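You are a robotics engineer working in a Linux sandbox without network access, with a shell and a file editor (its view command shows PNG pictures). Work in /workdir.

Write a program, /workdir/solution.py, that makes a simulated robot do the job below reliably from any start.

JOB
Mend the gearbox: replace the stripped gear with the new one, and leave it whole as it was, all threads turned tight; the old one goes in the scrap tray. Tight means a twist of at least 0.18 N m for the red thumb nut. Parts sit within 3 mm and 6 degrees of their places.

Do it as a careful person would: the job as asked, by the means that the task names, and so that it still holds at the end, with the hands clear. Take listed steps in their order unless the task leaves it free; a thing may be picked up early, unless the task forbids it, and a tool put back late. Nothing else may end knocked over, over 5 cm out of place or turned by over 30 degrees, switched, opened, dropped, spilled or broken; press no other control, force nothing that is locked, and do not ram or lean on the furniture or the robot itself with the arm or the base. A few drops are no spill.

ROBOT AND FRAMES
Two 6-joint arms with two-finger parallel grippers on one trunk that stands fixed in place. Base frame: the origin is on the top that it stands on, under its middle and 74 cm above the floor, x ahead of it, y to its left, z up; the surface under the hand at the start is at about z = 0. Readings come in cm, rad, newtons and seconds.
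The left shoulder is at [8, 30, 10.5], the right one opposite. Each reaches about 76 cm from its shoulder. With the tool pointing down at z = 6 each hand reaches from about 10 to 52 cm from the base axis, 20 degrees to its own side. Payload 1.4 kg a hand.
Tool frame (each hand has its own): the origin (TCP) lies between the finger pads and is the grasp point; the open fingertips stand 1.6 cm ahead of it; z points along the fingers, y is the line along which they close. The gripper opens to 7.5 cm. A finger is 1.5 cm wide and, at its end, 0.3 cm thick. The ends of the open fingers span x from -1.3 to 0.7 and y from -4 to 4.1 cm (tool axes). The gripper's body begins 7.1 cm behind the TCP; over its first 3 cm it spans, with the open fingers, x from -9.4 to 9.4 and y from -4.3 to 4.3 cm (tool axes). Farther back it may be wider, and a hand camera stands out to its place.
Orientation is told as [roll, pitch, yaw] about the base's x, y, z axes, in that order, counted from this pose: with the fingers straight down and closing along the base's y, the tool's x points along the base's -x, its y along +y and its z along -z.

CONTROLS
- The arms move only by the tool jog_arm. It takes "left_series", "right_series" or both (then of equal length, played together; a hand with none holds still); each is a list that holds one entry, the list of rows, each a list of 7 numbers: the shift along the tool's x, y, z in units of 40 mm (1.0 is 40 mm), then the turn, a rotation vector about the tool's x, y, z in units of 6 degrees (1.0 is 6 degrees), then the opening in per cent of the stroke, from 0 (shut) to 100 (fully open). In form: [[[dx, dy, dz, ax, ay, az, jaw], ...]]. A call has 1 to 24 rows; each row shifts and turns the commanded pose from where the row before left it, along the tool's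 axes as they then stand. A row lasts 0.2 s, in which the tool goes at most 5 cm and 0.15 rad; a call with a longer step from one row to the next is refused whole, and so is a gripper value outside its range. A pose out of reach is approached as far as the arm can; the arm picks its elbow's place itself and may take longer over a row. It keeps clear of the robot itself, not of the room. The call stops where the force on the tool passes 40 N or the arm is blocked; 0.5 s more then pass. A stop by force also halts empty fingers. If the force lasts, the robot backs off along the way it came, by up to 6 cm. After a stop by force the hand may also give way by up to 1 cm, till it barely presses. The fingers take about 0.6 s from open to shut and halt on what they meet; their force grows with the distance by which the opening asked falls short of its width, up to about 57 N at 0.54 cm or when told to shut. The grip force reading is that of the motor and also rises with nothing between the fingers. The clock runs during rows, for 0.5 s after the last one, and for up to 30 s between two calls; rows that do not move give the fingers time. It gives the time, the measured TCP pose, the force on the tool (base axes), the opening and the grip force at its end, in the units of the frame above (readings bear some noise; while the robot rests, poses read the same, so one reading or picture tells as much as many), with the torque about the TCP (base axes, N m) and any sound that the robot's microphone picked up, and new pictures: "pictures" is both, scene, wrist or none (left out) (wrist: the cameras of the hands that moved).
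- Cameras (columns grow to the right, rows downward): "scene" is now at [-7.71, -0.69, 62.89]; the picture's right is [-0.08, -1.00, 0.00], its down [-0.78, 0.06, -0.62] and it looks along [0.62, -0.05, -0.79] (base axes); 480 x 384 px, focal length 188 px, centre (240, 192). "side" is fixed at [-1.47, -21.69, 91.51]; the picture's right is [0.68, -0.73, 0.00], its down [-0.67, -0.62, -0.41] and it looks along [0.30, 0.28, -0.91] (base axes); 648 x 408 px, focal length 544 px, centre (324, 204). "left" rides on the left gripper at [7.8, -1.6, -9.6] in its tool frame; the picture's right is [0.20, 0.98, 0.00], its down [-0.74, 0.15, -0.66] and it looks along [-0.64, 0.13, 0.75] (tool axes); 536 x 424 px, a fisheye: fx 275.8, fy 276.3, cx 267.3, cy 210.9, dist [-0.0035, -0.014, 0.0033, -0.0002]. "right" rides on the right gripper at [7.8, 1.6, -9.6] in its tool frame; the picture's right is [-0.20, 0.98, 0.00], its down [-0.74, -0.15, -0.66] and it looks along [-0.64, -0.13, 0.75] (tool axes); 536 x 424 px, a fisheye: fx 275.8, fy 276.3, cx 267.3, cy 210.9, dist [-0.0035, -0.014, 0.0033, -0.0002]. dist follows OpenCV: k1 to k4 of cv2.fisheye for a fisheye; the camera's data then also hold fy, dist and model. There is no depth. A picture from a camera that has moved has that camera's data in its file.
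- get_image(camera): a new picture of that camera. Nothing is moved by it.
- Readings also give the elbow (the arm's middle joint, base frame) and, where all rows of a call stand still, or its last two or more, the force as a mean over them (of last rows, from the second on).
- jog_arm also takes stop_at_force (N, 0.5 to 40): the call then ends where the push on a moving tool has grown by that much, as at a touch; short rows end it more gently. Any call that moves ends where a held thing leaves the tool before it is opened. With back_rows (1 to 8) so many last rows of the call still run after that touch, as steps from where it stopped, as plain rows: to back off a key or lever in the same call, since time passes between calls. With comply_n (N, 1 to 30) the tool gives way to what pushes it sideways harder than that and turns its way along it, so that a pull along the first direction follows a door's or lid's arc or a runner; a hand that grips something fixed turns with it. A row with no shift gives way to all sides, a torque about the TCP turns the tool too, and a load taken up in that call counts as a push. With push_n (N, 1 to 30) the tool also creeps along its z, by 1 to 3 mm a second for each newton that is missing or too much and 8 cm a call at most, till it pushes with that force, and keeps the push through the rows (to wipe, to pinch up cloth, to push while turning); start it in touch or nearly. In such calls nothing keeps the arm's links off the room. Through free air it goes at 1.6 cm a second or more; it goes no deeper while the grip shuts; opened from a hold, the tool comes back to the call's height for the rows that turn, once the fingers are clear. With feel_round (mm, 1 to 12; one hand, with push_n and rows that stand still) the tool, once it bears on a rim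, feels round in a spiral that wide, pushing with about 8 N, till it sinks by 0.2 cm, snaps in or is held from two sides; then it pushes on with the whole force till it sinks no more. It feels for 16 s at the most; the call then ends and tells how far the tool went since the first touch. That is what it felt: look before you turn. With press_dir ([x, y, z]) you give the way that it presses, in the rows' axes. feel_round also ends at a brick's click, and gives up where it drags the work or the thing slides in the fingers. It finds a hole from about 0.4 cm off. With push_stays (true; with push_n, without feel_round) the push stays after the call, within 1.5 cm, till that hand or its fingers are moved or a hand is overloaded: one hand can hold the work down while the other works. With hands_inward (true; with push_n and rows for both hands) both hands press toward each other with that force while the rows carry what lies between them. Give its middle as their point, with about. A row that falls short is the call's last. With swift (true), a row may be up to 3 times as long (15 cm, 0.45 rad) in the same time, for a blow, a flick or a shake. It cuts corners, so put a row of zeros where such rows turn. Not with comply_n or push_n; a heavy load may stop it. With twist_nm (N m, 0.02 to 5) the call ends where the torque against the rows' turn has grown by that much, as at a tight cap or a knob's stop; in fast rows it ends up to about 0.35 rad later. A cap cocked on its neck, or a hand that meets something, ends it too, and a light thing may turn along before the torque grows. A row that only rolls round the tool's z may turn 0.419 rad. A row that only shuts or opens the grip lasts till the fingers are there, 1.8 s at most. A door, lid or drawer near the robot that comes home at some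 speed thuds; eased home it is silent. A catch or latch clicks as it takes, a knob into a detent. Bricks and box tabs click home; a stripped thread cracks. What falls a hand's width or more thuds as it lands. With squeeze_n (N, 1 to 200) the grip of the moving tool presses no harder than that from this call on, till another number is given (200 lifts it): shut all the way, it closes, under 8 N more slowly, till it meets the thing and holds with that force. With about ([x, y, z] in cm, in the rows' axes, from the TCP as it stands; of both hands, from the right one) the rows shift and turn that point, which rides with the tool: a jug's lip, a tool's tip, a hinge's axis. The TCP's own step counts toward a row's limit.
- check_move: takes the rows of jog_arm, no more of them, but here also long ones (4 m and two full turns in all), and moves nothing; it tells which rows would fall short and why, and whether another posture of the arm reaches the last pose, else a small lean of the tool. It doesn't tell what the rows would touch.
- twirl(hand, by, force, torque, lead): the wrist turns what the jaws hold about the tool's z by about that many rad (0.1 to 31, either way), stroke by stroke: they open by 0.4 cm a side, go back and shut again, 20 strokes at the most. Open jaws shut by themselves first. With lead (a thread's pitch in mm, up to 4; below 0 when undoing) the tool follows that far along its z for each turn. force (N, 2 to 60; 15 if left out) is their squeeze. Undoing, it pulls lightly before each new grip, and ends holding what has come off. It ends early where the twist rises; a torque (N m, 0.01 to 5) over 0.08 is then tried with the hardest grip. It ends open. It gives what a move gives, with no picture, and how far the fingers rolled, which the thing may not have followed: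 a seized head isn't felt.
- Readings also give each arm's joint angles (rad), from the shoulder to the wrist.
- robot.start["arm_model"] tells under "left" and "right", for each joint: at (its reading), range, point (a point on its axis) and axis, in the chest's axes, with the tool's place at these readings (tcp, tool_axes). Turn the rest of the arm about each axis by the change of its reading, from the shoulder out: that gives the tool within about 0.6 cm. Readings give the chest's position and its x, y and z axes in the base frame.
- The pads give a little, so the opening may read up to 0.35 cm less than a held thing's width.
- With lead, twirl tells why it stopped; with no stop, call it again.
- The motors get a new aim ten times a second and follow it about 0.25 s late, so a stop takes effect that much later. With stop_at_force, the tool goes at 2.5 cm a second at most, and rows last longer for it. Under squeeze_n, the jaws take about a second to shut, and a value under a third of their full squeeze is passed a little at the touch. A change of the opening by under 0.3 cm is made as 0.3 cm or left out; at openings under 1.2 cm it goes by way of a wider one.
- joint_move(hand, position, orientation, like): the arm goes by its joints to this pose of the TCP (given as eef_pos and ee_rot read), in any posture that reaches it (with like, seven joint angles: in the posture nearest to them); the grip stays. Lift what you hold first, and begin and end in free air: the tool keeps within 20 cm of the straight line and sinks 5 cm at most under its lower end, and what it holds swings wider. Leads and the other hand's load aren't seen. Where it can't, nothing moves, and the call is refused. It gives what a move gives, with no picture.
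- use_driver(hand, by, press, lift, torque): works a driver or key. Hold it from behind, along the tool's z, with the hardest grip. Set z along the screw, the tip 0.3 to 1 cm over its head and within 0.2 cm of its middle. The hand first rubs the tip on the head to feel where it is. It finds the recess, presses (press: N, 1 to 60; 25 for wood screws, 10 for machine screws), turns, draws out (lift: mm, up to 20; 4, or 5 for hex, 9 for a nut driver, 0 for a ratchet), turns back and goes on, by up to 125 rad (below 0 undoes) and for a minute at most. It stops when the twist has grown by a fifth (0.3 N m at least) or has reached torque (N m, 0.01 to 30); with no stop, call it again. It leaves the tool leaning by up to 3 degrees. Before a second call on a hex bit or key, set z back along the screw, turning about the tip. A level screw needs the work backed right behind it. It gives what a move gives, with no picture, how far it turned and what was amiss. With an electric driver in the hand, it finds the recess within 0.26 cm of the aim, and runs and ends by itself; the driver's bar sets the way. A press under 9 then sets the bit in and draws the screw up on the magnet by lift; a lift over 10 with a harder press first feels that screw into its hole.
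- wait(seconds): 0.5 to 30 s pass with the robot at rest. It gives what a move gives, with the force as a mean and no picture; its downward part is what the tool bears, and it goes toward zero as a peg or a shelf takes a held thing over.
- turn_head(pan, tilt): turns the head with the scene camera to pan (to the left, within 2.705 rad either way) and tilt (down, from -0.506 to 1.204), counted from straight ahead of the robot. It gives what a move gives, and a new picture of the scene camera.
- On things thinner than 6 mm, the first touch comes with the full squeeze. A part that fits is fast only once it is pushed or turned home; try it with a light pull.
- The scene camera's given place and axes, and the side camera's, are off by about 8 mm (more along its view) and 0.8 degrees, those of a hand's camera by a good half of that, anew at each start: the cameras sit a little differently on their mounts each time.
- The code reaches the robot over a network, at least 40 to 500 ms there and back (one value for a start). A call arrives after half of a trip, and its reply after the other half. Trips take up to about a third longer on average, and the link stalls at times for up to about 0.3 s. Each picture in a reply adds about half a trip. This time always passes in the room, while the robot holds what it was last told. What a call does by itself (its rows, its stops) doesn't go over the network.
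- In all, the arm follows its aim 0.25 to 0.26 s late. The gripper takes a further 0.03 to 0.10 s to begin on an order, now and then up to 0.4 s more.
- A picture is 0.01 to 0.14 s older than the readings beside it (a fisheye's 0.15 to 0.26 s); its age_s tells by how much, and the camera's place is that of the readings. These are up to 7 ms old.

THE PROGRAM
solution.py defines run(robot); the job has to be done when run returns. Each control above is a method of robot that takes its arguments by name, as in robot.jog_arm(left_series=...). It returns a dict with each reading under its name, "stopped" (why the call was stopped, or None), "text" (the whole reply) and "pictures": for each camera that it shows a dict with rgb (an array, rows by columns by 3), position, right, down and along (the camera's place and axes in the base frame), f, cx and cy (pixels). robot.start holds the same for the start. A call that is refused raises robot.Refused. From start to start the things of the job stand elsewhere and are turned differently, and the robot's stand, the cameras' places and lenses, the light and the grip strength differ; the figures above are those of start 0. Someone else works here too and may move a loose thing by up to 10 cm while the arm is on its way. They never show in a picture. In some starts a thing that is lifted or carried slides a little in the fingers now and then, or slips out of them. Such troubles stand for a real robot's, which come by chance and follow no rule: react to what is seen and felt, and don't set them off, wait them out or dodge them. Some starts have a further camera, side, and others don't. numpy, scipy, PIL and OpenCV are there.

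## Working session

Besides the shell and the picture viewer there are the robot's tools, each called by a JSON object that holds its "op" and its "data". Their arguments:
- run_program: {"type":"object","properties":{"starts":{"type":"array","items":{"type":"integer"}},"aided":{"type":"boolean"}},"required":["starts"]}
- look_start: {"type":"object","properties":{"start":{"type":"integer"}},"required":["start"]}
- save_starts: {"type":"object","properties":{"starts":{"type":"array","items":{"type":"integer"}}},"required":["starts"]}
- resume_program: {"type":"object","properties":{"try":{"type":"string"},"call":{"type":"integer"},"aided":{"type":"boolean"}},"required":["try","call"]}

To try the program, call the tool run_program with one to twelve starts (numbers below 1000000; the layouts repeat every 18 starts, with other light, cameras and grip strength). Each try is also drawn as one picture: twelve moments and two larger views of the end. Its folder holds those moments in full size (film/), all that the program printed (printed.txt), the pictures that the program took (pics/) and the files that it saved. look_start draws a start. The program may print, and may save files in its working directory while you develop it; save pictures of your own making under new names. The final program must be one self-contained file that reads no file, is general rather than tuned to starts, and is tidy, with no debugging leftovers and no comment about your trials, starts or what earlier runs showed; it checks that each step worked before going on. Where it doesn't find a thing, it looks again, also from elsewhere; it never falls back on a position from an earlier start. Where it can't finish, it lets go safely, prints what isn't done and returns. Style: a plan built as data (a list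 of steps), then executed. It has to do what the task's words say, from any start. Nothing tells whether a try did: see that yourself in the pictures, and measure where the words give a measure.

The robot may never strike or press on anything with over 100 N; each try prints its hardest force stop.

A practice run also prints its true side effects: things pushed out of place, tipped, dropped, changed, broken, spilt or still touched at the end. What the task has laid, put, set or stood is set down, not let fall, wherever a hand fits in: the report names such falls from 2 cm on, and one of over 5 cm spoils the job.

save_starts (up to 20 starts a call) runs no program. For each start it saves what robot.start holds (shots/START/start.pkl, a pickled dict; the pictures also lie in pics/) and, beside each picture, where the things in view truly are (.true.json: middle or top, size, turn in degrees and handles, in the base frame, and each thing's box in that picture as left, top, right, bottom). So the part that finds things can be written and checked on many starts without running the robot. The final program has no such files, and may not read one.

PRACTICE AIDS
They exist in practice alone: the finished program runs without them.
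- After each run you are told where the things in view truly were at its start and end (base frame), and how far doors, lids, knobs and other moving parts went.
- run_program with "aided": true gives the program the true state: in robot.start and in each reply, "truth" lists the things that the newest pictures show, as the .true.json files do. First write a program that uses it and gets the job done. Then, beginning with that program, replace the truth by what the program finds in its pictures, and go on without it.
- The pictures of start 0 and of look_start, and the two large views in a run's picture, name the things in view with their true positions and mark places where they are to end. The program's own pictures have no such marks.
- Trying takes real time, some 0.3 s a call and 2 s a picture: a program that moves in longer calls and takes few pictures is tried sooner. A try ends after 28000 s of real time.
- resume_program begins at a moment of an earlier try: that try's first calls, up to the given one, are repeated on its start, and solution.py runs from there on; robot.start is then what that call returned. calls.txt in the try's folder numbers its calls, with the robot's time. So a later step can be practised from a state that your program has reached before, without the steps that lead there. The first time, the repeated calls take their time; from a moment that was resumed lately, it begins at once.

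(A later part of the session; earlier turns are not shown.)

```bash
cd /workdir && cat src/e_find.py src/f_job.py
```

```text
# ----------------------------------------------------- finding things by colour

def chroma(colours):
    """Red and blue against green, as logarithms."""
    logs = np.log(np.maximum(colours, 0) + 8)
    return logs[..., [0, 2]] - logs[..., 1:2]


def ramp(values, low, high):
    return np.clip((values - low) / (high - low), 0, 1)


def commonest_chroma(colours):
    values = chroma(colours)
    mode = np.median(values, 0)
    for radius in (0.3, 0.2, 0.12, 0.08, 0.06, 0.06):
        mode = values[length(values - mode) <= max(radius, length(values - mode).min())].mean(0)
    return mode


# Each of these rates colours from 0 to 1, given their chroma against that of the table.

def redness(tint, colours):
    return ramp(tint[..., 0], 0.35, 0.65)


def greyness(tint, colours):
    return ramp(tint @ [-1, 1], 0.1, 0.4)


def blueness(tint, colours):
    return ramp(-tint[..., 0], 0.25, 0.38)


def whiteness(tint, colours):
    brightness = np.sqrt(np.maximum(colours[..., 0], 0) / 255)
    return greyness(tint, colours) * brightness * (1.2 - blueness(tint, colours))


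def yellowness(tint, colours):
    return ramp(-tint[..., 1], 0.05, 0.3) * (1 - redness(tint, colours))


def grey_or_red(tint, colours):
    return np.maximum(greyness(tint, colours), redness(tint, colours))


class Chart:
    """A picture redrawn from above as if all of it lay at one height."""

    def __init__(self, picture, z, centre, half, cell):
        self.cell = cell
        steps = [np.arange(c - h, c + h, cell) for c, h in zip(centre, np.broadcast_to(half, 2))]
        self.points = np.stack(np.meshgrid(*steps, [z], indexing="ij"), -1)[:, :, 0]
        pixels = picture.pixels(self.points)
        self.colours, self.shown = picture.colours(pixels), picture.shows(pixels)

    def rate(self, rating, table):
        return rating(chroma(self.colours) - table, self.colours)

    def match(self, feature, half, turns):
        """Places and turns at which a round or oblong patch stands out, with scores, best first."""
        border = 0.6 + 0.1 * np.max(half)
        size = int((np.hypot(*np.broadcast_to(half, 2)) + border + 0.5) / self.cell)
        offsets = np.stack(np.mgrid[-size:size + 1, -size:size + 1], -1) * self.cell

        def mean(layer, kernel):
            kernel = np.float32(kernel / kernel.sum())
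            return cv2.filter2D(np.float32(layer * self.shown), -1, kernel, borderType=cv2.BORDER_CONSTANT)

        scores = []
        for yaw in turns:
            local = offsets @ upright(0, 0, 0, yaw)[:2, :2]
            beyond = length(local) - half if np.ndim(half) == 0 else (np.abs(local) - half).max(-1)
            patch, ring = beyond < 0, (beyond > 0.4) & (beyond < 0.4 + border)
            sides = [ring & (way * local[..., axis] > 0) for way in (1, -1) for axis in (0, 1)]
            inside = mean(feature, patch) / np.maximum(mean(1, patch), 0.75)
            outside = [1 - mean(1 - feature, side) / np.maximum(mean(1, side), 0.4) for side in sides]
            scores.append(inside - np.max(outside, 0))
        best, turn = np.max(scores, 0), np.asarray(turns)[np.argmax(scores, 0)]
        peaks = (best == ndimage.maximum_filter(best, 2 * int(1.5 / self.cell) + 1)) & (best > 0.08)
        found = [(best[i, j], self.points[i, j], turn[i, j]) for i, j in np.argwhere(peaks)]
        return sorted(found, key=lambda peak: -peak[0])


# What the program knows of each kind of thing: the edge model that finds it and a finer one that
# holds only nearby; the colour, half size and height of the patch that gives it away; half its
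# footprint and its height; and, for a part, how high above its lower face the TCP goes, and how
# wide it is there.
Kind = namedtuple("Kind", "model fine colour patch patch_z half top grip_z width")
CASE = Kind(None, None, grey_or_red, (9.4, 3.5), CASE_TOP, (10.8, 5.6), 7.5, None, None)
TRAY = Kind(None, None, redness, (6.3, 5.3), 2.5, (6.5, 5.5), 3.2, None, None)
NUT = Kind(nut_model, nut_model, redness, 1.3, 1.0, (1.3, 1.3), NUT_HEIGHT, 2.1, 2.5)
COVER = Kind(handle_model, cover_model, redness, (2.1, 0.7), 1.5, CASE_HALF, HANDLE_TOP, 2.45, 1.15)
NEW_GEAR = Kind(gear_model, gear_model, whiteness, 2.0, 1.0, (2.4, 2.4), GEAR_HEIGHT, 2.7, 1.6)
OLD_GEAR = NEW_GEAR._replace(colour=yellowness)


class Thing:
    """Something on the table. A part of the gearbox has a seat: its pose in the gearbox's frame."""

    def __init__(self, name, kind, seat=None, fitted=False):
        self.name, self.kind, self.seat, self.fitted = name, kind, seat, fitted
        self.round = np.ndim(kind.patch) == 0
        self.pose = None  # where it was last seen
        self.held = None  # its pose in the tool's frame while a hand has it

    def distance(self, points):
        """How far points are from its bounding box."""
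        local = apply(inverse(self.pose), points)
        beyond = np.abs(local) - [*self.kind.half, 0]
        beyond[..., 2] = local[..., 2] - self.kind.top
        return length(np.maximum(beyond, 0))

    def covers(self, other):
        """Whether a pose lies within its footprint."""
        return (np.abs(apply(inverse(self.pose), other[:3, 3])[:2]) < self.kind.half).all()

    def hides(self, points, picture):
        """Which points it may hide in a picture."""
        local, half = inverse(self.pose), np.add(self.kind.half, 0.7)
        return behind_box(apply(local, points), apply(local, picture.pose[:3, 3]),
                          [*-half, -1], [*half, 0.8 * self.kind.top])

    def sightings(self, picture, table, floor, centre, half):
        """Poses at which its colour and size show if it stands at the floor's height, with scores."""
        kind = self.kind
        chart = Chart(picture, floor + kind.patch_z, centre, half, np.clip(np.min(kind.patch) / 8, 0.2, 0.4))
        yaw = -np.pi / 2 if self.pose is None else yaw_of(self.pose)
        turns = [yaw] if self.round else yaw + np.radians(np.arange(-90, 90, 6))
        found = chart.match(chart.rate(kind.colour, table), kind.patch, turns)
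        return [(score, upright(*point[:2], floor, turn)) for score, point, turn in found]


WORK_CENTRE, WORK_HALF = (26, 0), (24, 46)
# Points on the outside of the gripper and its camera, in the tool's frame.
GRIPPER = np.array([(x, way * y, z) for way in (1, -1) for x, y, z in (
    (0, 2.3, 1.6), (-2.5, 2.6, -0.5), (0.6, 2.8, -1.2), (-4, 3, -2.4), (-5.7, 3, -4.3), (0.6, 4.5, -5.2),
    (-9.4, 4.3, -7.1), (-4.5, 4.3, -7.1), (4.5, 4.3, -7.1), (9.4, 4.3, -7.1), (11, 2, -9))])


class Room:
    """Where the table is bare and flat, and where other people's things may stand.

    The landmark is where the first of the things lies on this chart.
    """

    def __init__(self, picture, table, things):
        self.landmark = things[0].pose
        self.chart = chart = Chart(picture, 0, WORK_CENTRE, WORK_HALF, 0.5)
        ours = np.any([thing.hides(chart.points.reshape(-1, 3), picture) for thing in things], 0)
        ours = ours.reshape(chart.shown.shape)
        wood = chart.shown & (chart.rate(lambda tint, _: length(tint), table) < 0.13)
        blue = chart.shown & (chart.rate(blueness, table) > 0.8)
        blue &= chart.colours[..., 1] > 0.4 * np.median(chart.colours[wood][:, 1])
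        wood, blue = self.large_patches(wood), self.large_patches(blue)
        self.flat = np.maximum(self.depth(wood), self.depth(blue))
        self.open = self.depth(ndimage.binary_closing(wood | blue | ours, np.ones((5, 5))))
        self.wood = chart.points[::3, ::3][self.depth(wood & ~ours)[::3, ::3] > 2]

    @staticmethod
    def large_patches(mask):
        mask = ndimage.binary_opening(ndimage.median_filter(mask, 3), np.ones((5, 5)))
        labels, _ = ndimage.label(mask)
        return mask & (np.bincount(labels.ravel())[labels] > 500)

    def depth(self, mask):
        """How far each cell lies inside a region."""
        return ndimage.distance_transform_edt(np.pad(mask, 1))[1:-1, 1:-1] * self.chart.cell

    def read(self, layer, points):
        cells = np.round((points[..., :2] - self.chart.points[0, 0, :2]) / self.chart.cell).astype(int)
        cells = np.clip(cells, 0, np.subtract(layer.shape, 1))
        return layer[cells[..., 0], cells[..., 1]]

    def table_chroma(self, picture):
        """The chroma that the table has in a picture."""
        pixels = picture.pixels(self.wood)[None]
        colours = picture.colours(pixels)[picture.shows(pixels)]
        return commonest_chroma(colours if len(colours) > 20 else picture.smooth[::8, ::8].reshape(-1, 3))

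    def crowding(self, poses, shape, layer, things, wanted):
        """By how much a shape of points falls short of the wanted clearance, at each of many poses."""
        poses = np.asarray(poses)
        points = np.einsum("nij,kj->nki", poses[:, :3, :3], shape) + poses[:, None, :3, 3]
        clearance = np.min([self.read(layer, points)] + [thing.distance(points) for thing in things], 0)
        return np.maximum(wanted - clearance, 0).max(1) ** 2


# ------------------------------------------------- what is known, and looking

NARROW, WIDE = (8, 5, 3, 2, 2), (24, 16, 11, 7, 4, 3, 2, 2)
ALL_ROUND = np.arange(24) * np.pi / 12
HEAD_POSES = ((0, 0.95), (0.35, 1.05), (-0.35, 1.05))
FLOORS = (0.2, WELL_FLOOR, COVER_TOP)
LEANS = 0.6 * np.array([[1, 0, 0], [-1, 0, 0], [0, 1, 0], [0, -1, 0]])


def squared(held):
    """A part's pose in the tool's frame as the flat pads allow it: it can only slide and pivot between them."""
    turn = upright(0, 0, 0, 0 if held[1, 1] > 0 else np.pi)
    pitch = np.arctan2(held[0, 2], held[2, 2])
    return pose((held[0, 3], 0, held[2, 3]), (0, pitch, 0)) @ turn


class Job:
    """The robot, the things, and how to find and approach them."""

    def __init__(self, robot):
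        self.link = Link(robot)
        self.hands = {side: Hand(self.link, side) for side in ("right", "left")}
        self.case = Thing("gearbox", CASE)
        self.tray = Thing("scrap tray", TRAY)
        self.cover = Thing("cover", COVER, upright(0, 0, CASE_TOP), True)
        self.nuts = [Thing(f"{side} nut", NUT, upright(x, 0, COVER_TOP), True)
                     for side, x in (("right", STUD_X), ("left", -STUD_X))]
        self.old = Thing("stripped gear", OLD_GEAR, upright(SHAFT_X, 0, WELL_FLOOR), True)
        self.new = Thing("new gear", NEW_GEAR, upright(SHAFT_X, 0, WELL_FLOOR))
        self.parts = [self.cover, *self.nuts, self.old, self.new]
        self.room = None
        self.working = list(self.hands.values())

    def named(self, name):
        return {**self.hands, **{part.name: part for part in self.parts}}[name]

    def where(self, thing):
        return self.case.pose @ thing.seat if thing.fitted else thing.pose

    def lying(self, *but):
        """The things that lie on the table."""
        return [thing for thing in (self.case, self.tray, *self.parts)
                if thing.pose is not None and not thing.fitted and thing.held is None and thing not in but]

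    # -- moving

    def nearest_hand(self, *places):
        return min(self.hands.values(), key=lambda hand: max(hand.chain.polar(place)[0] for place in places))

    def rest(self, hand):
        hand.travel(pointing_down(*hand.chain.position(20, 0, 13), 0))
        self.working.remove(hand)

    def make_way(self, hand=None):
        """Put every hand but this one out of the way."""
        for other in [other for other in self.working if other is not hand]:
            self.rest(other)
        self.working = [hand] if hand else []

    def choose(self, hand, poses, costs=0.0):
        """The index of the tool pose that suits the arm best and leaves the gripper most room."""
        self.make_way(hand)
        others = [thing for thing in self.lying() if not thing.covers(poses[0])]
        costs = costs + self.room.crowding(poses, GRIPPER, self.room.open, others, 2.0)
        costs = costs + np.array([hand.strain(some) for some in poses])
        for index in np.argsort(costs):
            if costs[index] < 40 and hand.allows(poses[index]):
                note("choose", hand.side, poses[index][:3, 3], np.degrees(yaw_of(poses[index])), costs[index], hand.solve(poses[index])[5])  #D
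                return index
        raise Trouble(f"the {hand.side} hand cannot get to {poses[0][:3, 3].round(1)}")

    def hover(self, hand, place):
        """Bring a hand's camera to where it has a good view of a place."""
        distance, bearing, _ = hand.chain.polar(place)
        position = hand.chain.position(np.clip(distance, 17, 41), bearing, TRAVEL_HEIGHT + 1)
        poses = [pointing_down(*position, yaw) for yaw in ALL_ROUND[::2]]
        hand.travel(poses[self.choose(hand, poses)])

    def approach(self, hand, thing, options, costs=0.0):
        """Bring the tool over a thing, wherever it now is. Options are tool poses in the thing's frame."""
        for _ in range(4):
            before = thing.pose
            option = options[self.choose(hand, [before @ option for option in options], costs)]
            goal = before @ option
            hand.travel(raised(goal, max(TRAVEL_HEIGHT - goal[2, 3], 2)))
            if not self.spot(thing, hand.look()):
                self.seek(thing)
            elif apart(goal, thing.pose @ option) < 2 and abs(tilt_of(thing.pose) - tilt_of(before)) < 0.2:
                return option
        raise Trouble(f"the {thing.name} does not stay where it is seen")

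    # -- looking

    def fit(self, thing, picture, guess, reaches, tilt):
        """The fit of a thing near a guess, or None if it is not there."""
        model, least, share = thing.kind.model, 30, 0.57
        if thing is self.case:
            ends = [np.sign(nut.seat[0, 3]) for nut in self.nuts if nut.fitted]
            model, least, share, guess = case_model(ends, self.cover.fitted), 80, 0.42, levelled(guess)
        fit = Fit(picture, guess, model, [2, 2, 1, tilt, tilt, 0.15], reaches)
        twins = [self.where(part) for part in self.parts
                 if part is not thing and part.kind.model is model and part.held is None]
        note("fit", thing.name, fit.count, fit.share, v6(fit.pose), err(thing, fit.pose)) if thing is not self.case or fit.share < 0.7 else 0  #D
        if fit.count < least or fit.share < share or abs(fit.pose[2, 3] - guess[2, 3]) > 2.5:
            return None
        return None if any(twin is not None and apart(twin, fit.pose) < 1 for twin in twins) else fit

    def sightings(self, thing, picture, centre, half):
        """The few likeliest poses of a thing by its colour."""
        table = self.room.table_chroma(picture)
        found = []
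        for floor in FLOORS if thing.seat is not None else [0]:
            found += [(score, place) for score, place in thing.sightings(picture, table, floor, centre, half)
                      if floor < 1 or self.case.covers(place)]
        return sorted(found, key=lambda sighting: -sighting[0])[:5]

    def guesses(self, thing, picture, below, tilt):
        """Ever wider sets of guesses at a thing's pose: where it was, where its colour shows, leaning there."""
        yield [(thing.pose, reaches, tilt) for reaches in (NARROW, WIDE)]
        places = [place for _, place in self.sightings(thing, picture, below, 22)]
        yield [(place, WIDE, 0.3) for place in places]
        if thing.seat is not None:
            yield [(place @ pose(turn=turn), WIDE, 0.3) for place in places[:3] for turn in LEANS]

    def spot(self, thing, picture, tilt=0.03):
        """Take a thing's pose from a hand's picture. Returns whether it shows there."""
        below = picture.pose[:2, 3] + 8 * picture.pose[:2, 2]
        if thing is self.tray:
            found = [place for score, place in self.sightings(thing, picture, below, 24) if score > 0.5]
            note("tray", len(found), err(thing, found[0]) if found else "")  #D
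            thing.pose = found[0] if found else thing.pose
            return bool(found)
        for guesses in self.guesses(thing, picture, below, tilt):
            fits = list(filter(None, [self.fit(thing, picture, *guess) for guess in guesses]))
            if fits:
                thing.pose = max(fits, key=lambda fit: fit.count).pose
                if thing is not self.case:
                    rough = levelled(thing.pose) if tilt_of(thing.pose) < 0.12 else thing.pose
                    fine = Fit(picture, rough, thing.kind.fine, [0.2, 0.2, 0.2, 0.02, 0.02, 0.02], NARROW).pose
                    thing.pose = levelled(fine) if tilt_of(rough) < 0.12 else fine
                return True
        return False

    def scene_pictures(self):
        yield Picture(self.link.call("get_image", camera="scene")["pictures"]["scene"])
        for pan, tilt in HEAD_POSES:
            yield Picture(self.link.call("turn_head", pan=pan, tilt=tilt)["pictures"]["scene"])

    def leads(self, thing):
        """Places to look for a thing: where it was, where the head's camera may see it, then all over."""
        if thing.pose is not None:
            yield thing.pose
        self.make_way()
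        for _, place in self.sightings(thing, next(self.scene_pictures()), WORK_CENTRE, WORK_HALF)[:3]:
            yield place
        for x, y in ((22, -12), (32, -25), (34, -6), (22, 12), (32, 25), (34, 6)):
            yield upright(x, y, 0, -np.pi / 2)

    def seek(self, thing):
        """Look for a thing from one place after another."""
        for lead in self.leads(thing):
            note("seek", thing.name, lead[:3, 3])  #D
            hand = self.nearest_hand(lead)
            try:
                self.hover(hand, lead)
            except Trouble:
                self.recover()
                continue
            thing.pose = lead if thing.pose is None else thing.pose
            if self.spot(thing, hand.look(), 0.15):
                return
        raise Trouble(f"the {thing.name} is not to be found")

    def watch(self, hand, picture):
        """See where the hand's load sits in its fingers."""
        part, tool = hand.load, hand.tool()
        if abs(hand.reading("width") - part.kind.width) > 0.5:
            raise Trouble(f"the {part.name} is no longer in the grip")
        fits = [Fit(picture, tool @ held, part.kind.fine, spread, reaches) for held, spread, reaches in (
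            (part.held, [0.05, 0.05, 0.05, 0.005, 0.005, 0.005], NARROW[1:]),
            (squared(part.held), [0.5, 0.1, 0.5, 0.02, 0.2, 0.02], NARROW),
            (squared(part.held), [0.5, 0.1, 0.5, 0.02, 0.2, 0.02], WIDE))]
        best = max(fits, key=lambda fit: fit.count * (1.15 if fit is fits[0] else 1))
        note("watch", part.name, [f"{fit.count}/{fit.share:.2f}" for fit in fits], v6(inverse(tool @ part.held) @ best.pose), err(part, best.pose))  #D
        if best.count > 20 and best.share > 0.6:
            part.held = inverse(tool) @ best.pose

    def recover(self):
        """After a trouble: note what has left the fingers, and let go of what is fixed."""
        for hand in self.hands.values():
            part, width = hand.load, hand.reading("width")
            if part and abs(width - part.kind.width) > 0.5:
                place = hand.tool() @ part.held
                part.pose = upright(*place[:2, 3], 0, yaw_of(place))
                part.held = hand.load = None
            if hand.load is None and hand.jaw == 0:
                hand.relax()
                hand.grip(max(width + 1.3, 3))
```

```bash
cd /workdir && cat src/g_steps.py src/z_main.py
```

```text
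# --------------------------------------------------------- getting ready

def survey(job):
    """Find the gearbox, the tray, the new gear and the free room with the head's camera."""
    for picture in job.scene_pictures():
        chart = Chart(picture, 0, (24, 0), (20, 25), 1.0)
        table = commonest_chroma(chart.colours[chart.shown])
        seen = []
        for thing, least in ((job.case, 0.45), (job.tray, 0.4), (job.new, 0.2)):
            thing.pose = None
            for score, place in thing.sightings(picture, table, 0.2, WORK_CENTRE, WORK_HALF):
                if score > least and not any(other.hides(place[None, :3, 3], picture)[0] for other in seen):
                    thing.pose = place
                    seen.append(thing)
                    note("survey", thing.name, score, err(thing, place))  #D
                    break
        if job.case in seen:
            job.room = Room(picture, table, seen)
        if len(seen) == 3:
            return
    if job.case not in seen:
        raise Trouble("the gearbox is not in sight")


def draw_back(job):
    job.make_way()


def calibrate(job, hand):
    """From several views of the gearbox, find how the hand's camera and joints are off, and tie it to the chart."""
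    job.hover(hand, job.case.pose)
    if not job.spot(job.case, hand.look(), 0.15):
        job.seek(job.case)
        job.hover(hand, job.case.pose)
    distance, bearing, _ = hand.chain.polar(job.case.pose)
    pictures, views = [], []
    for roll, nearer, height in ((1.0, 0, 11), (0.4, 2, 13), (-0.2, 5, 12), (-0.9, 1, 11.5), (1.5, 3, 12), (0, 9, 13)):
        position = hand.chain.position(np.clip(distance - nearer, 17, 39 + 3 * abs(roll)), bearing, height)
        goal = pointing_down(*position, bearing - roll * hand.chain.mirror)
        if len(views) < 4 and hand.allows(goal):
            hand.travel(goal)
            picture = hand.look()
            if job.spot(job.case, picture, 0.15):
                pictures.append(picture)
                views.append((hand.joints(), inverse(picture.pose) @ job.case.pose))
    if len(views) < 3:
        raise Trouble("too few good views of the gearbox")
    if hand.fit_mount(pictures) < 0.5:
        raise Trouble("the fingers do not show clearly")
    if hand.fit_offset(views, upright(*job.case.pose[:2, 3], 0, yaw_of(job.case.pose))) > 5:
        raise Trouble("the views of the gearbox do not agree")
    seen = hand.pose_at(views[-1][0]) @ hand.mount @ views[-1][1]
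    if apart(seen, job.room.landmark) < 4.5:
        hand.chain.relocate([*(job.room.landmark - seen)[:2, 3], 0])
    job.case.pose = hand.pose_at(views[-1][0]) @ hand.mount @ views[-1][1]


# -------------------------------------------------- picking and setting down

def opening(part):
    return part.kind.width + 1.5


def crosswise(poses):
    """A cost for tool poses in the gearbox's frame that look along it and see little of its ends."""
    return np.array([0.6 * some[0, 0] ** 2 for some in poses])


def grasps(part):
    return [pointing_down(0, 0, part.kind.grip_z, turn) for turn in (ALL_ROUND if part.round else (0, np.pi))]


def follow_up(job, hand, thing):
    """Look once more from close by. Returns the picture."""
    before, picture = thing.pose, hand.look()
    if not job.spot(thing, picture) or apart(before, thing.pose) > 1:
        raise Trouble(f"the {thing.name} is not where it was")
    return picture


def close_on(hand, part, squeeze):
    width = hand.grip(0, squeeze)
    if abs(width - part.kind.width) > 0.35:
        raise Trouble(f"the fingers closed to {width:.1f} cm on the {part.name}")


def take_up(hand, part, place):
    """Note that the hand holds a part that was at this place."""
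    held = inverse(hand.tool()) @ place
    if part.round:
        held = held @ upright(0, 0, 0, -np.arctan2(held[1, 0], held[1, 1]))
    part.held, part.fitted, hand.load = squared(held), False, part


def pick(job, part, hand):
    job.make_way(hand)
    hand.grip(opening(part))
    if part.fitted:
        anchor, options = job.case, [part.seat @ grasp for grasp in grasps(part)]
        option = job.approach(hand, anchor, options, crosswise(options))
    else:
        anchor, options = part, grasps(part)
        seated = job.case.pose @ part.seat
        later = 0.0 if part.round else np.minimum([hand.strain(seated @ grasp) for grasp in options], 10)
        option = job.approach(hand, anchor, options, later)
    hand.move(anchor.pose @ option @ pose((0, 0, -1.8)), 1.2)
    follow_up(job, hand, anchor)
    goal = anchor.pose @ option
    hand.move(goal, 0.5)
    hand.settle(goal, 0.07, 4)
    if hand.tool()[2, 3] > goal[2, 3] + 0.5:
        raise Trouble(f"the fingers do not get down beside the {part.name}")
    close_on(hand, part, 200)
    place = job.where(part)
    take_up(hand, part, place)
    hand.move(raised(goal, 3.2), 0.4)
    if tilt_of(place) > 0.12:
        hand.travel(upright(*place[:2, 3], TRAVEL_HEIGHT - 1.5, yaw_of(place)) @ inverse(part.held))


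def awkwardness(hand, part):
    return min(hand.strain(part.pose @ grasp) for grasp in grasps(part))


def hold(job, part, hand):
    """See to it that the hand holds the part; the other hand passes on what this one cannot reach."""
    if hand.load is part:
        return
    if not part.fitted:
        if part.pose is None:
            job.seek(part)
        other = next(other for other in job.hands.values() if other is not hand)
        if other.load is part or awkwardness(hand, part) > awkwardness(other, part) + 8:
            hold(job, part, other)
            park(job, other, [hand, other])
    if part.fitted and part.kind is NUT:
        unscrew(job, part, hand)
    else:
        pick(job, part, hand)


def let_go(hand):
    part = hand.load
    hand.relax()
    hand.grip(opening(part))
    part.pose = levelled(hand.tool() @ part.held)
    part.held = hand.load = None
    hand.lift(2.5, 0.7)


def set_down(job, hand, place):
    """Lower the load to a place on a level surface and let go."""
    part = hand.load
    hand.travel(raised(place, 2) @ inverse(part.held))
    job.watch(hand, hand.look())
    hand.press(raised(place, -0.4) @ inverse(part.held), 0.4)
    height = (hand.tool() @ part.held)[2, 3] - place[2, 3]
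    note("set down", part.name, height, hand.reading("force"))  #D
    if height > 0.9:
        raise Trouble(f"something is in the way of the {part.name}")
    let_go(hand)


def free_places(job, part, hands):
    """Places where a part can lie clear of everything else, best first."""
    points = job.room.chart.points[::2, ::2][job.room.flat[::2, ::2] > min(part.kind.half)]
    for hand in hands:
        distance = length(points[:, :2] - hand.chain.foot)
        points = points[(distance > 17) & (distance < 42) & (points[:, 0] > 11)]
    turns = [0] if part.round else ALL_ROUND[:12]
    places = np.array([upright(*point, turn) for point in points for turn in turns]).reshape(-1, 4, 4)
    half = part.kind.half
    outline = [(x, y, 0) for x in np.linspace(-half[0], half[0], 15) for y in (-half[1], 0, half[1])]
    others = job.lying(part)
    cramped = job.room.crowding(places, outline, job.room.flat, others, 2.0)
    costs = 3 * cramped + 0.3 * job.room.crowding(places, outline, job.room.open, others, 5.0)
    costs += 0.1 * job.room.crowding(places, outline, job.room.flat, others, 4.0)
    costs += 0.03 * length(places[:, :2, 3] - (job.case.pose @ part.seat)[:2, 3])
    costs += sum(0.05 * np.maximum(0, length(places[:, :2, 3] - hand.chain.foot) - 34) for hand in hands)
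    if part.round and job.cover.fitted:
        costs += 0.3 * np.maximum(0, 18 - np.abs(places[:, 1, 3] - job.case.pose[1, 3]))
    note("places", part.name, len(places), np.sort(costs)[:1])  #D
    return [places[index] for index in np.argsort(costs) if cramped[index] < 2]


def park(job, hand, hands):
    """Set the hand's load down on a free place that all of these hands reach."""
    part, tried = hand.load, []
    for place in free_places(job, part, hands):
        if len(tried) < 12 and all(apart(place, other) > 3 for other in tried):
            tried.append(place)
            options = [place @ upright(0, 0, 0, turn) for turn in (ALL_ROUND[::2] if part.round else (0, np.pi))]
            try:
                place = options[job.choose(hand, [option @ inverse(part.held) for option in options])]
                set_down(job, hand, place)
            except Trouble:
                job.recover()
                if hand.load is None:
                    raise
            else:
                return
    raise Trouble(f"there is no room for the {part.name}")


# ------------------------------------------------------------------ threads

PITCH = 0.1
TIGHT = 0.32  # N m, with a margin for what the reading is off by
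SPRING = 0.55  # N m that each further rad takes once a nut bears on the cover


def over_stud(job, hand, nut):
    """Bring the tool over a nut's stud. Returns the yaws between which it can roll there."""
    options = [nut.seat @ grasp for grasp in grasps(nut)]
    option = job.approach(hand, job.case, options, crosswise(options))
    return hand.sweep(upright_tool(job.case.pose @ option))


def upright_tool(goal):
    return pointing_down(*goal[:3, 3], yaw_of(goal))


def at_stud(job, nut, height, yaw):
    """The tool's pose for a nut whose lower face is at this height on its stud."""
    return pointing_down(*apply(job.case.pose, [*nut.seat[:2, 3], height + NUT.grip_z]), yaw)


def nut_height(job, nut, picture):
    """How high a nut sits on its stud, or None if it is not there."""
    guess = job.case.pose @ raised(nut.seat, 0.2)
    fits = filter(None, [job.fit(nut, picture, guess, reaches, 0.03) for reaches in (NARROW, WIDE)])
    places = [inverse(job.case.pose) @ fit.pose for fit in sorted(fits, key=lambda fit: -fit.count)]
    return places[0][2, 3] if places and apart(places[0], nut.seat) < 0.4 else None


def straddle(job, hand, nut, end):
    """Put the open fingers round a nut on its stud, at one end of their roll."""
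    job.make_way(hand)
    hand.grip(opening(nut))
    sweep = over_stud(job, hand, nut)
    hand.travel(at_stud(job, nut, COVER_TOP + 2, np.mean(sweep)))
    height = nut_height(job, nut, follow_up(job, hand, job.case))
    if height is None:
        nut.pose = job.where(nut)
        job.seek(nut)
        nut.fitted = apart(nut.pose, job.where(nut)) < 1.5
        raise Trouble(f"the {nut.name} does not show on its stud")
    hand.move(at_stud(job, nut, height + 2, sweep[end]), 1)
    hand.move(at_stud(job, nut, height, sweep[end]), 0.6)
    return sweep, height


def comes_away(hand):
    """Pull lightly. If what the hand holds stays, so does the hand."""
    start, before = hand.pose_at(hand.goal), hand.tool()[2, 3]
    hand.press(raised(upright_tool(start), before + 1.0 - start[2, 3]), 0.4)
    note("pull", hand.tool()[2, 3] - before, hand.reading("force"))  #D
    if hand.tool()[2, 3] - before > 0.55:
        return True
    hand.press(start, 0.6)
    return False


def unscrew(job, nut, hand):
    """Undo a nut stroke by stroke; the hand ends holding it."""
    (low, high), height = straddle(job, hand, nut, 0)
    note("unscrew", nut.name, np.degrees(high - low), height)  #D
    while height < STUD_TOP + 0.4:
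        hand.settle(at_stud(job, nut, min(height, STUD_TOP), low), 0.12, 1)
        close_on(hand, nut, 200)
        hand.roll(low - high)
        height += PITCH * (high - low) / (2 * np.pi)
        if height > STUD_TOP - 0.45 and comes_away(hand):
            note("off at", height)  #D
            take_up(hand, nut, hand.tool() @ inverse(grasps(nut)[0]))
            return
        hand.grip(NUT.width + 1.2)
        hand.roll(high - low)
    raise Trouble(f"the {nut.name} does not come off")


def start_thread(job, nut, hand):
    """Set a nut on its stud and turn it until the thread has taken."""
    hold(job, nut, hand)
    low, high = over_stud(job, hand, nut)
    turn = high - yaw_of(job.case.pose @ nut.seat @ inverse(nut.held))
    top = line_up(job, hand, raised(nut.seat, STUD_TOP - COVER_TOP) @ upright(0, 0, 0, turn), 0.35)
    hand.press(raised(top, -0.9), 0.25)
    note("on stud", hand.tool()[:3, 3] - top[:3, 3], hand.reading("force"))  #D
    hand.roll(high - low)
    if comes_away(hand):
        raise Trouble(f"the {nut.name} has not taken the thread")
    let_go(hand)
    nut.fitted = True


def turn_by_feel(hand, span):
    """Do up the gripped nut by at most span, in shorter steps the harder it goes. Returns whether it is tight."""
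    step = 0.12
    while span > 0.05:
        hand.roll(min(step, span))
        twist = hand.twist(TIGHT - 0.08)
        note("turn", step, twist, hand.reading("force"), (hand.aim - hand.joints())[5] * 1e3)  #D
        if twist > TIGHT:
            return True
        span -= step
        step = np.clip((TIGHT + 0.1 - twist) / SPRING, 0.1, 0.7)
    return False


def do_up(job, nut, hand):
    """Turn a nut stroke by stroke until it is tight."""
    (low, high), height = straddle(job, hand, nut, 1)
    note("do up", nut.name, np.degrees(high - low), height)  #D
    while height > COVER_TOP - 0.4:
        start = at_stud(job, nut, max(height, COVER_TOP), high)
        hand.move(start, 1)
        hand.settle(start, 0.12, 1)
        close_on(hand, nut, 200)
        tight = turn_by_feel(hand, high - low)
        note("stroke", height, tight, tr("case"))  #D
        hand.grip(NUT.width + 1.2)
        if tight:
            hand.lift(2)
            return
        height -= PITCH * (high - low) / (2 * np.pi)
    raise Trouble(f"the {nut.name} does not get tight")


# ------------------------------------------------------------ fitting parts

def line_up(job, hand, seat, height):
    """Hold the load just over a pose in the gearbox's frame. Returns the tool's pose with the load there."""
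    part = hand.load
    for attempt in range(4):
        goal = job.case.pose @ seat @ inverse(part.held)
        hand.travel(raised(goal, height))
        hand.settle(raised(goal, height), 0.05)
        job.watch(hand, follow_up(job, hand, job.case))
        miss = apart(hand.tool() @ part.held, job.case.pose @ raised(seat, height))
        note("line up", miss, err(part, hand.tool() @ part.held), err(job.case, job.case.pose))  #D
        if miss < 0.08 + 0.03 * attempt:
            break
    return job.case.pose @ seat @ inverse(part.held)


def spiral(count):
    """Shifts that spread evenly outward from none."""
    return [upright(0, 0, 0, 2.4 * k)[:3, 0] * 0.075 * np.sqrt(k) for k in range(count)]


def find_way_in(job, hand, seat, clearance):
    """Touch down lightly, further and further round the aim, until the load sinks in.

    Returns the tool's pose for the load on its seat.
    """
    for index, shift in enumerate(spiral(22)):
        if index % 6 == 0:
            home = line_up(job, hand, seat, clearance + 0.3)
        beside = pose(shift) @ home
        hand.move(raised(beside, clearance + 0.3), 0.3)
        hand.settle(raised(beside, clearance + 0.3), 0.05, 4)
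        hand.press(raised(beside, clearance - 0.7), 0.2)
        note("peck", index, hand.tool()[:3, 3] - raised(home, clearance)[:3, 3], shift[:2], hand.reading("force"))  #D
        if hand.tool()[2, 3] < home[2, 3] + clearance - 0.35:
            return pose((*(hand.tool() - home)[:2, 3], 0)) @ home
        hand.move(raised(beside, clearance + 0.9), 0.4)
    raise Trouble(f"the {hand.load.name} does not find its way in")


def press_home(job, hand, seat, clearance, wiggle):
    """Push the load down onto its seat, turning it to and fro where it sticks, and let go."""
    part, home = hand.load, find_way_in(job, hand, seat, clearance)
    hand.press(raised(home, -0.8), 0.25)
    for turn in (0, wiggle, -2 * wiggle, wiggle):
        if turn:
            hand.roll(turn, 0.04)
        note("press", hand.tool()[2, 3] - home[2, 3], hand.reading("force"))  #D
        if hand.tool()[2, 3] - home[2, 3] < 0.25:
            let_go(hand)
            return
    hand.move(raised(home, clearance + 0.9), 0.4)
    raise Trouble(f"the {part.name} does not go down onto its seat")


def check_seated(job, hand, part):
    picture = follow_up(job, hand, job.case)
    part.pose = job.case.pose @ part.seat
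    if not job.spot(part, picture):
        raise Trouble(f"the {part.name} does not show on its seat")
    off = inverse(job.case.pose @ part.seat) @ part.pose
    note("seated", part.name, v6(off))  #D
    if length(off[:2, 3]) > 0.3 or off[2, 3] > 0.35:
        raise Trouble(f"the {part.name} is not on its seat")
    part.fitted = True


# ----------------------------------------------------------------- the steps

def set_aside(job, part):
    hand = job.nearest_hand(job.where(part)) if part.held is None else next(
        hand for hand in job.hands.values() if hand.load is part)
    hold(job, part, hand)
    park(job, hand, [hand])


def tell_ends_apart(job):
    """The gearbox is alike from both ends, but for its gears: see on which side the stripped one is."""
    hand = job.nearest_hand(job.case.pose, job.tray.pose)
    options = [pointing_down(0, 0, 9, turn) for turn in ALL_ROUND]
    job.approach(hand, job.case, options, 3 * crosswise(options))
    picture = follow_up(job, hand, job.case)
    flips = [upright(0, 0, 0, turn) for turn in (0, np.pi)]
    fits = [job.fit(job.old, picture, job.case.pose @ flip @ job.old.seat, NARROW, 0.03) for flip in flips]
    counts = [fit.count if fit else 0 for fit in fits]
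    if max(counts) == 0:
        raise Trouble("the stripped gear does not show")
    flip = flips[int(np.argmax(counts))]
    job.case.pose = job.case.pose @ flip
    for part in (job.cover, *job.nuts):
        part.seat = flip @ part.seat


def scrap(job, part):
    if job.tray.pose is None:
        job.seek(job.tray)
    hand = job.nearest_hand(job.tray.pose)
    hold(job, part, hand)
    floor = upright(0, 0, 0.4)
    option = job.approach(hand, job.tray, [floor @ upright(0, 0, 0, turn) @ inverse(part.held) for turn in ALL_ROUND])
    set_down(job, hand, job.tray.pose @ option @ part.held)
    hand.lift(4)
    picture = hand.look()
    if not job.spot(job.tray, picture) or not job.tray.covers(part.pose):
        raise Trouble(f"the {part.name} is not in the tray")


def meshing_turn(job, hand, picture):
    """How to turn the held gear in the gearbox's frame so that its teeth fall between the large gear's."""
    large, clear = tooth_phase(picture, job.case.pose @ upright(GEARS[2][0], 0, WELL_FLOOR), 26, 2.65, 0.4, -BLUE)
    own, own_clear = tooth_phase(picture, hand.tool() @ hand.load.held, 22, 2.0, GEAR_DISC, RED)
    note("teeth", np.degrees([large, own]), clear, own_clear)  #D
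    return np.pi / 22 - 26 / 22 * large - own


def fit_gear(job, gear):
    if gear.pose is None:
        job.seek(gear)
    hand = job.nearest_hand(job.case.pose, gear.pose)
    hold(job, gear, hand)
    options = [gear.seat @ upright(0, 0, 0, turn) @ inverse(gear.held) for turn in ALL_ROUND]
    seat = job.approach(hand, job.case, options, crosswise(options)) @ gear.held
    picture = follow_up(job, hand, job.case)
    job.watch(hand, picture)
    turn = wrap(meshing_turn(job, hand, picture) - yaw_of(seat), 2 * np.pi / 22)
    press_home(job, hand, gear.seat @ upright(0, 0, 0, yaw_of(seat) + turn), GEAR_HEIGHT, 0.12)
    check_seated(job, hand, gear)


def fit_cover(job, cover):
    hand = job.nearest_hand(job.case.pose, cover.pose)
    hold(job, cover, hand)
    options = [cover.seat @ upright(0, 0, 0, turn) @ inverse(cover.held) for turn in (0, np.pi)]
    seat = job.approach(hand, job.case, options, np.array([0, 15])) @ cover.held
    press_home(job, hand, seat, STUD_TOP - CASE_TOP, 0.02)
    cover.seat = seat
    check_seated(job, hand, cover)


def screw_on(job, nut):
    hand = job.nearest_hand(job.case.pose @ nut.seat)
    if not nut.fitted:
        start_thread(job, nut, hand)
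    do_up(job, nut, hand)
    height = nut_height(job, nut, follow_up(job, hand, job.case))
    note("tight at", height)  #D
    if height is None:
        raise Trouble(f"the {nut.name} does not show on its stud")
    if height > COVER_TOP + 0.3:
        unscrew(job, nut, hand)
        raise Trouble(f"the {nut.name} got tight before it was down on the cover")


# ------------------------------------------------------------------ the plan

Step = namedtuple("Step", "words action names", defaults=[()])
PLAN = [
    Step("look over the table", survey),
    Step("draw the hands back", draw_back),
    Step("calibrate the left hand", calibrate, ["left"]),
    Step("calibrate the right hand", calibrate, ["right"]),
    Step("undo the right nut", set_aside, ["right nut"]),
    Step("undo the left nut", set_aside, ["left nut"]),
    Step("lift the cover off", set_aside, ["cover"]),
    Step("find the stripped gear", tell_ends_apart),
    Step("put the stripped gear in the scrap tray", scrap, ["stripped gear"]),
    Step("fit the new gear", fit_gear, ["new gear"]),
    Step("fit the cover", fit_cover, ["cover"]),
    Step("screw the right nut on tight", screw_on, ["right nut"]),
    Step("screw the left nut on tight", screw_on, ["left nut"]),
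    Step("take the hands clear", draw_back),
]
TRIES = 8


def empty_hands(job):
    """Set down what the hands hold."""
    for hand in job.hands.values():
        if hand.load:
            park(job, hand, [hand])


def carry_out(job, step):
    """Try a step until it works, now and then with a fresh grip. Returns the last trouble if it never does."""
    for attempt in range(1, TRIES + 1):
        try:
            note("==", step.words)  #D
            stash(job, step)  #D
            job.recover()
            if attempt % 3 == 0:
                empty_hands(job)
            step.action(job, *map(job.named, step.names))
            return None
        except Trouble as trouble:
            last = trouble
            note("TROUBLE", trouble)  #D
            print(step.words, "-", trouble)  #D
    return last


def give_up(job):
    """Set down what the hands hold and take them clear."""
    for action in (Job.recover, empty_hands, Job.make_way):
        with suppress(Trouble):
            action(job)


def run(robot):
    job = Job(robot)
    for index, step in enumerate(PLAN):
        trouble = carry_out(job, step)
        if trouble:
            give_up(job)
            print(f"Stopped: {trouble}. Not done: {'; '.join(step.words for step in PLAN[index:])}.")
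            return
    print("The gearbox is mended.")
```

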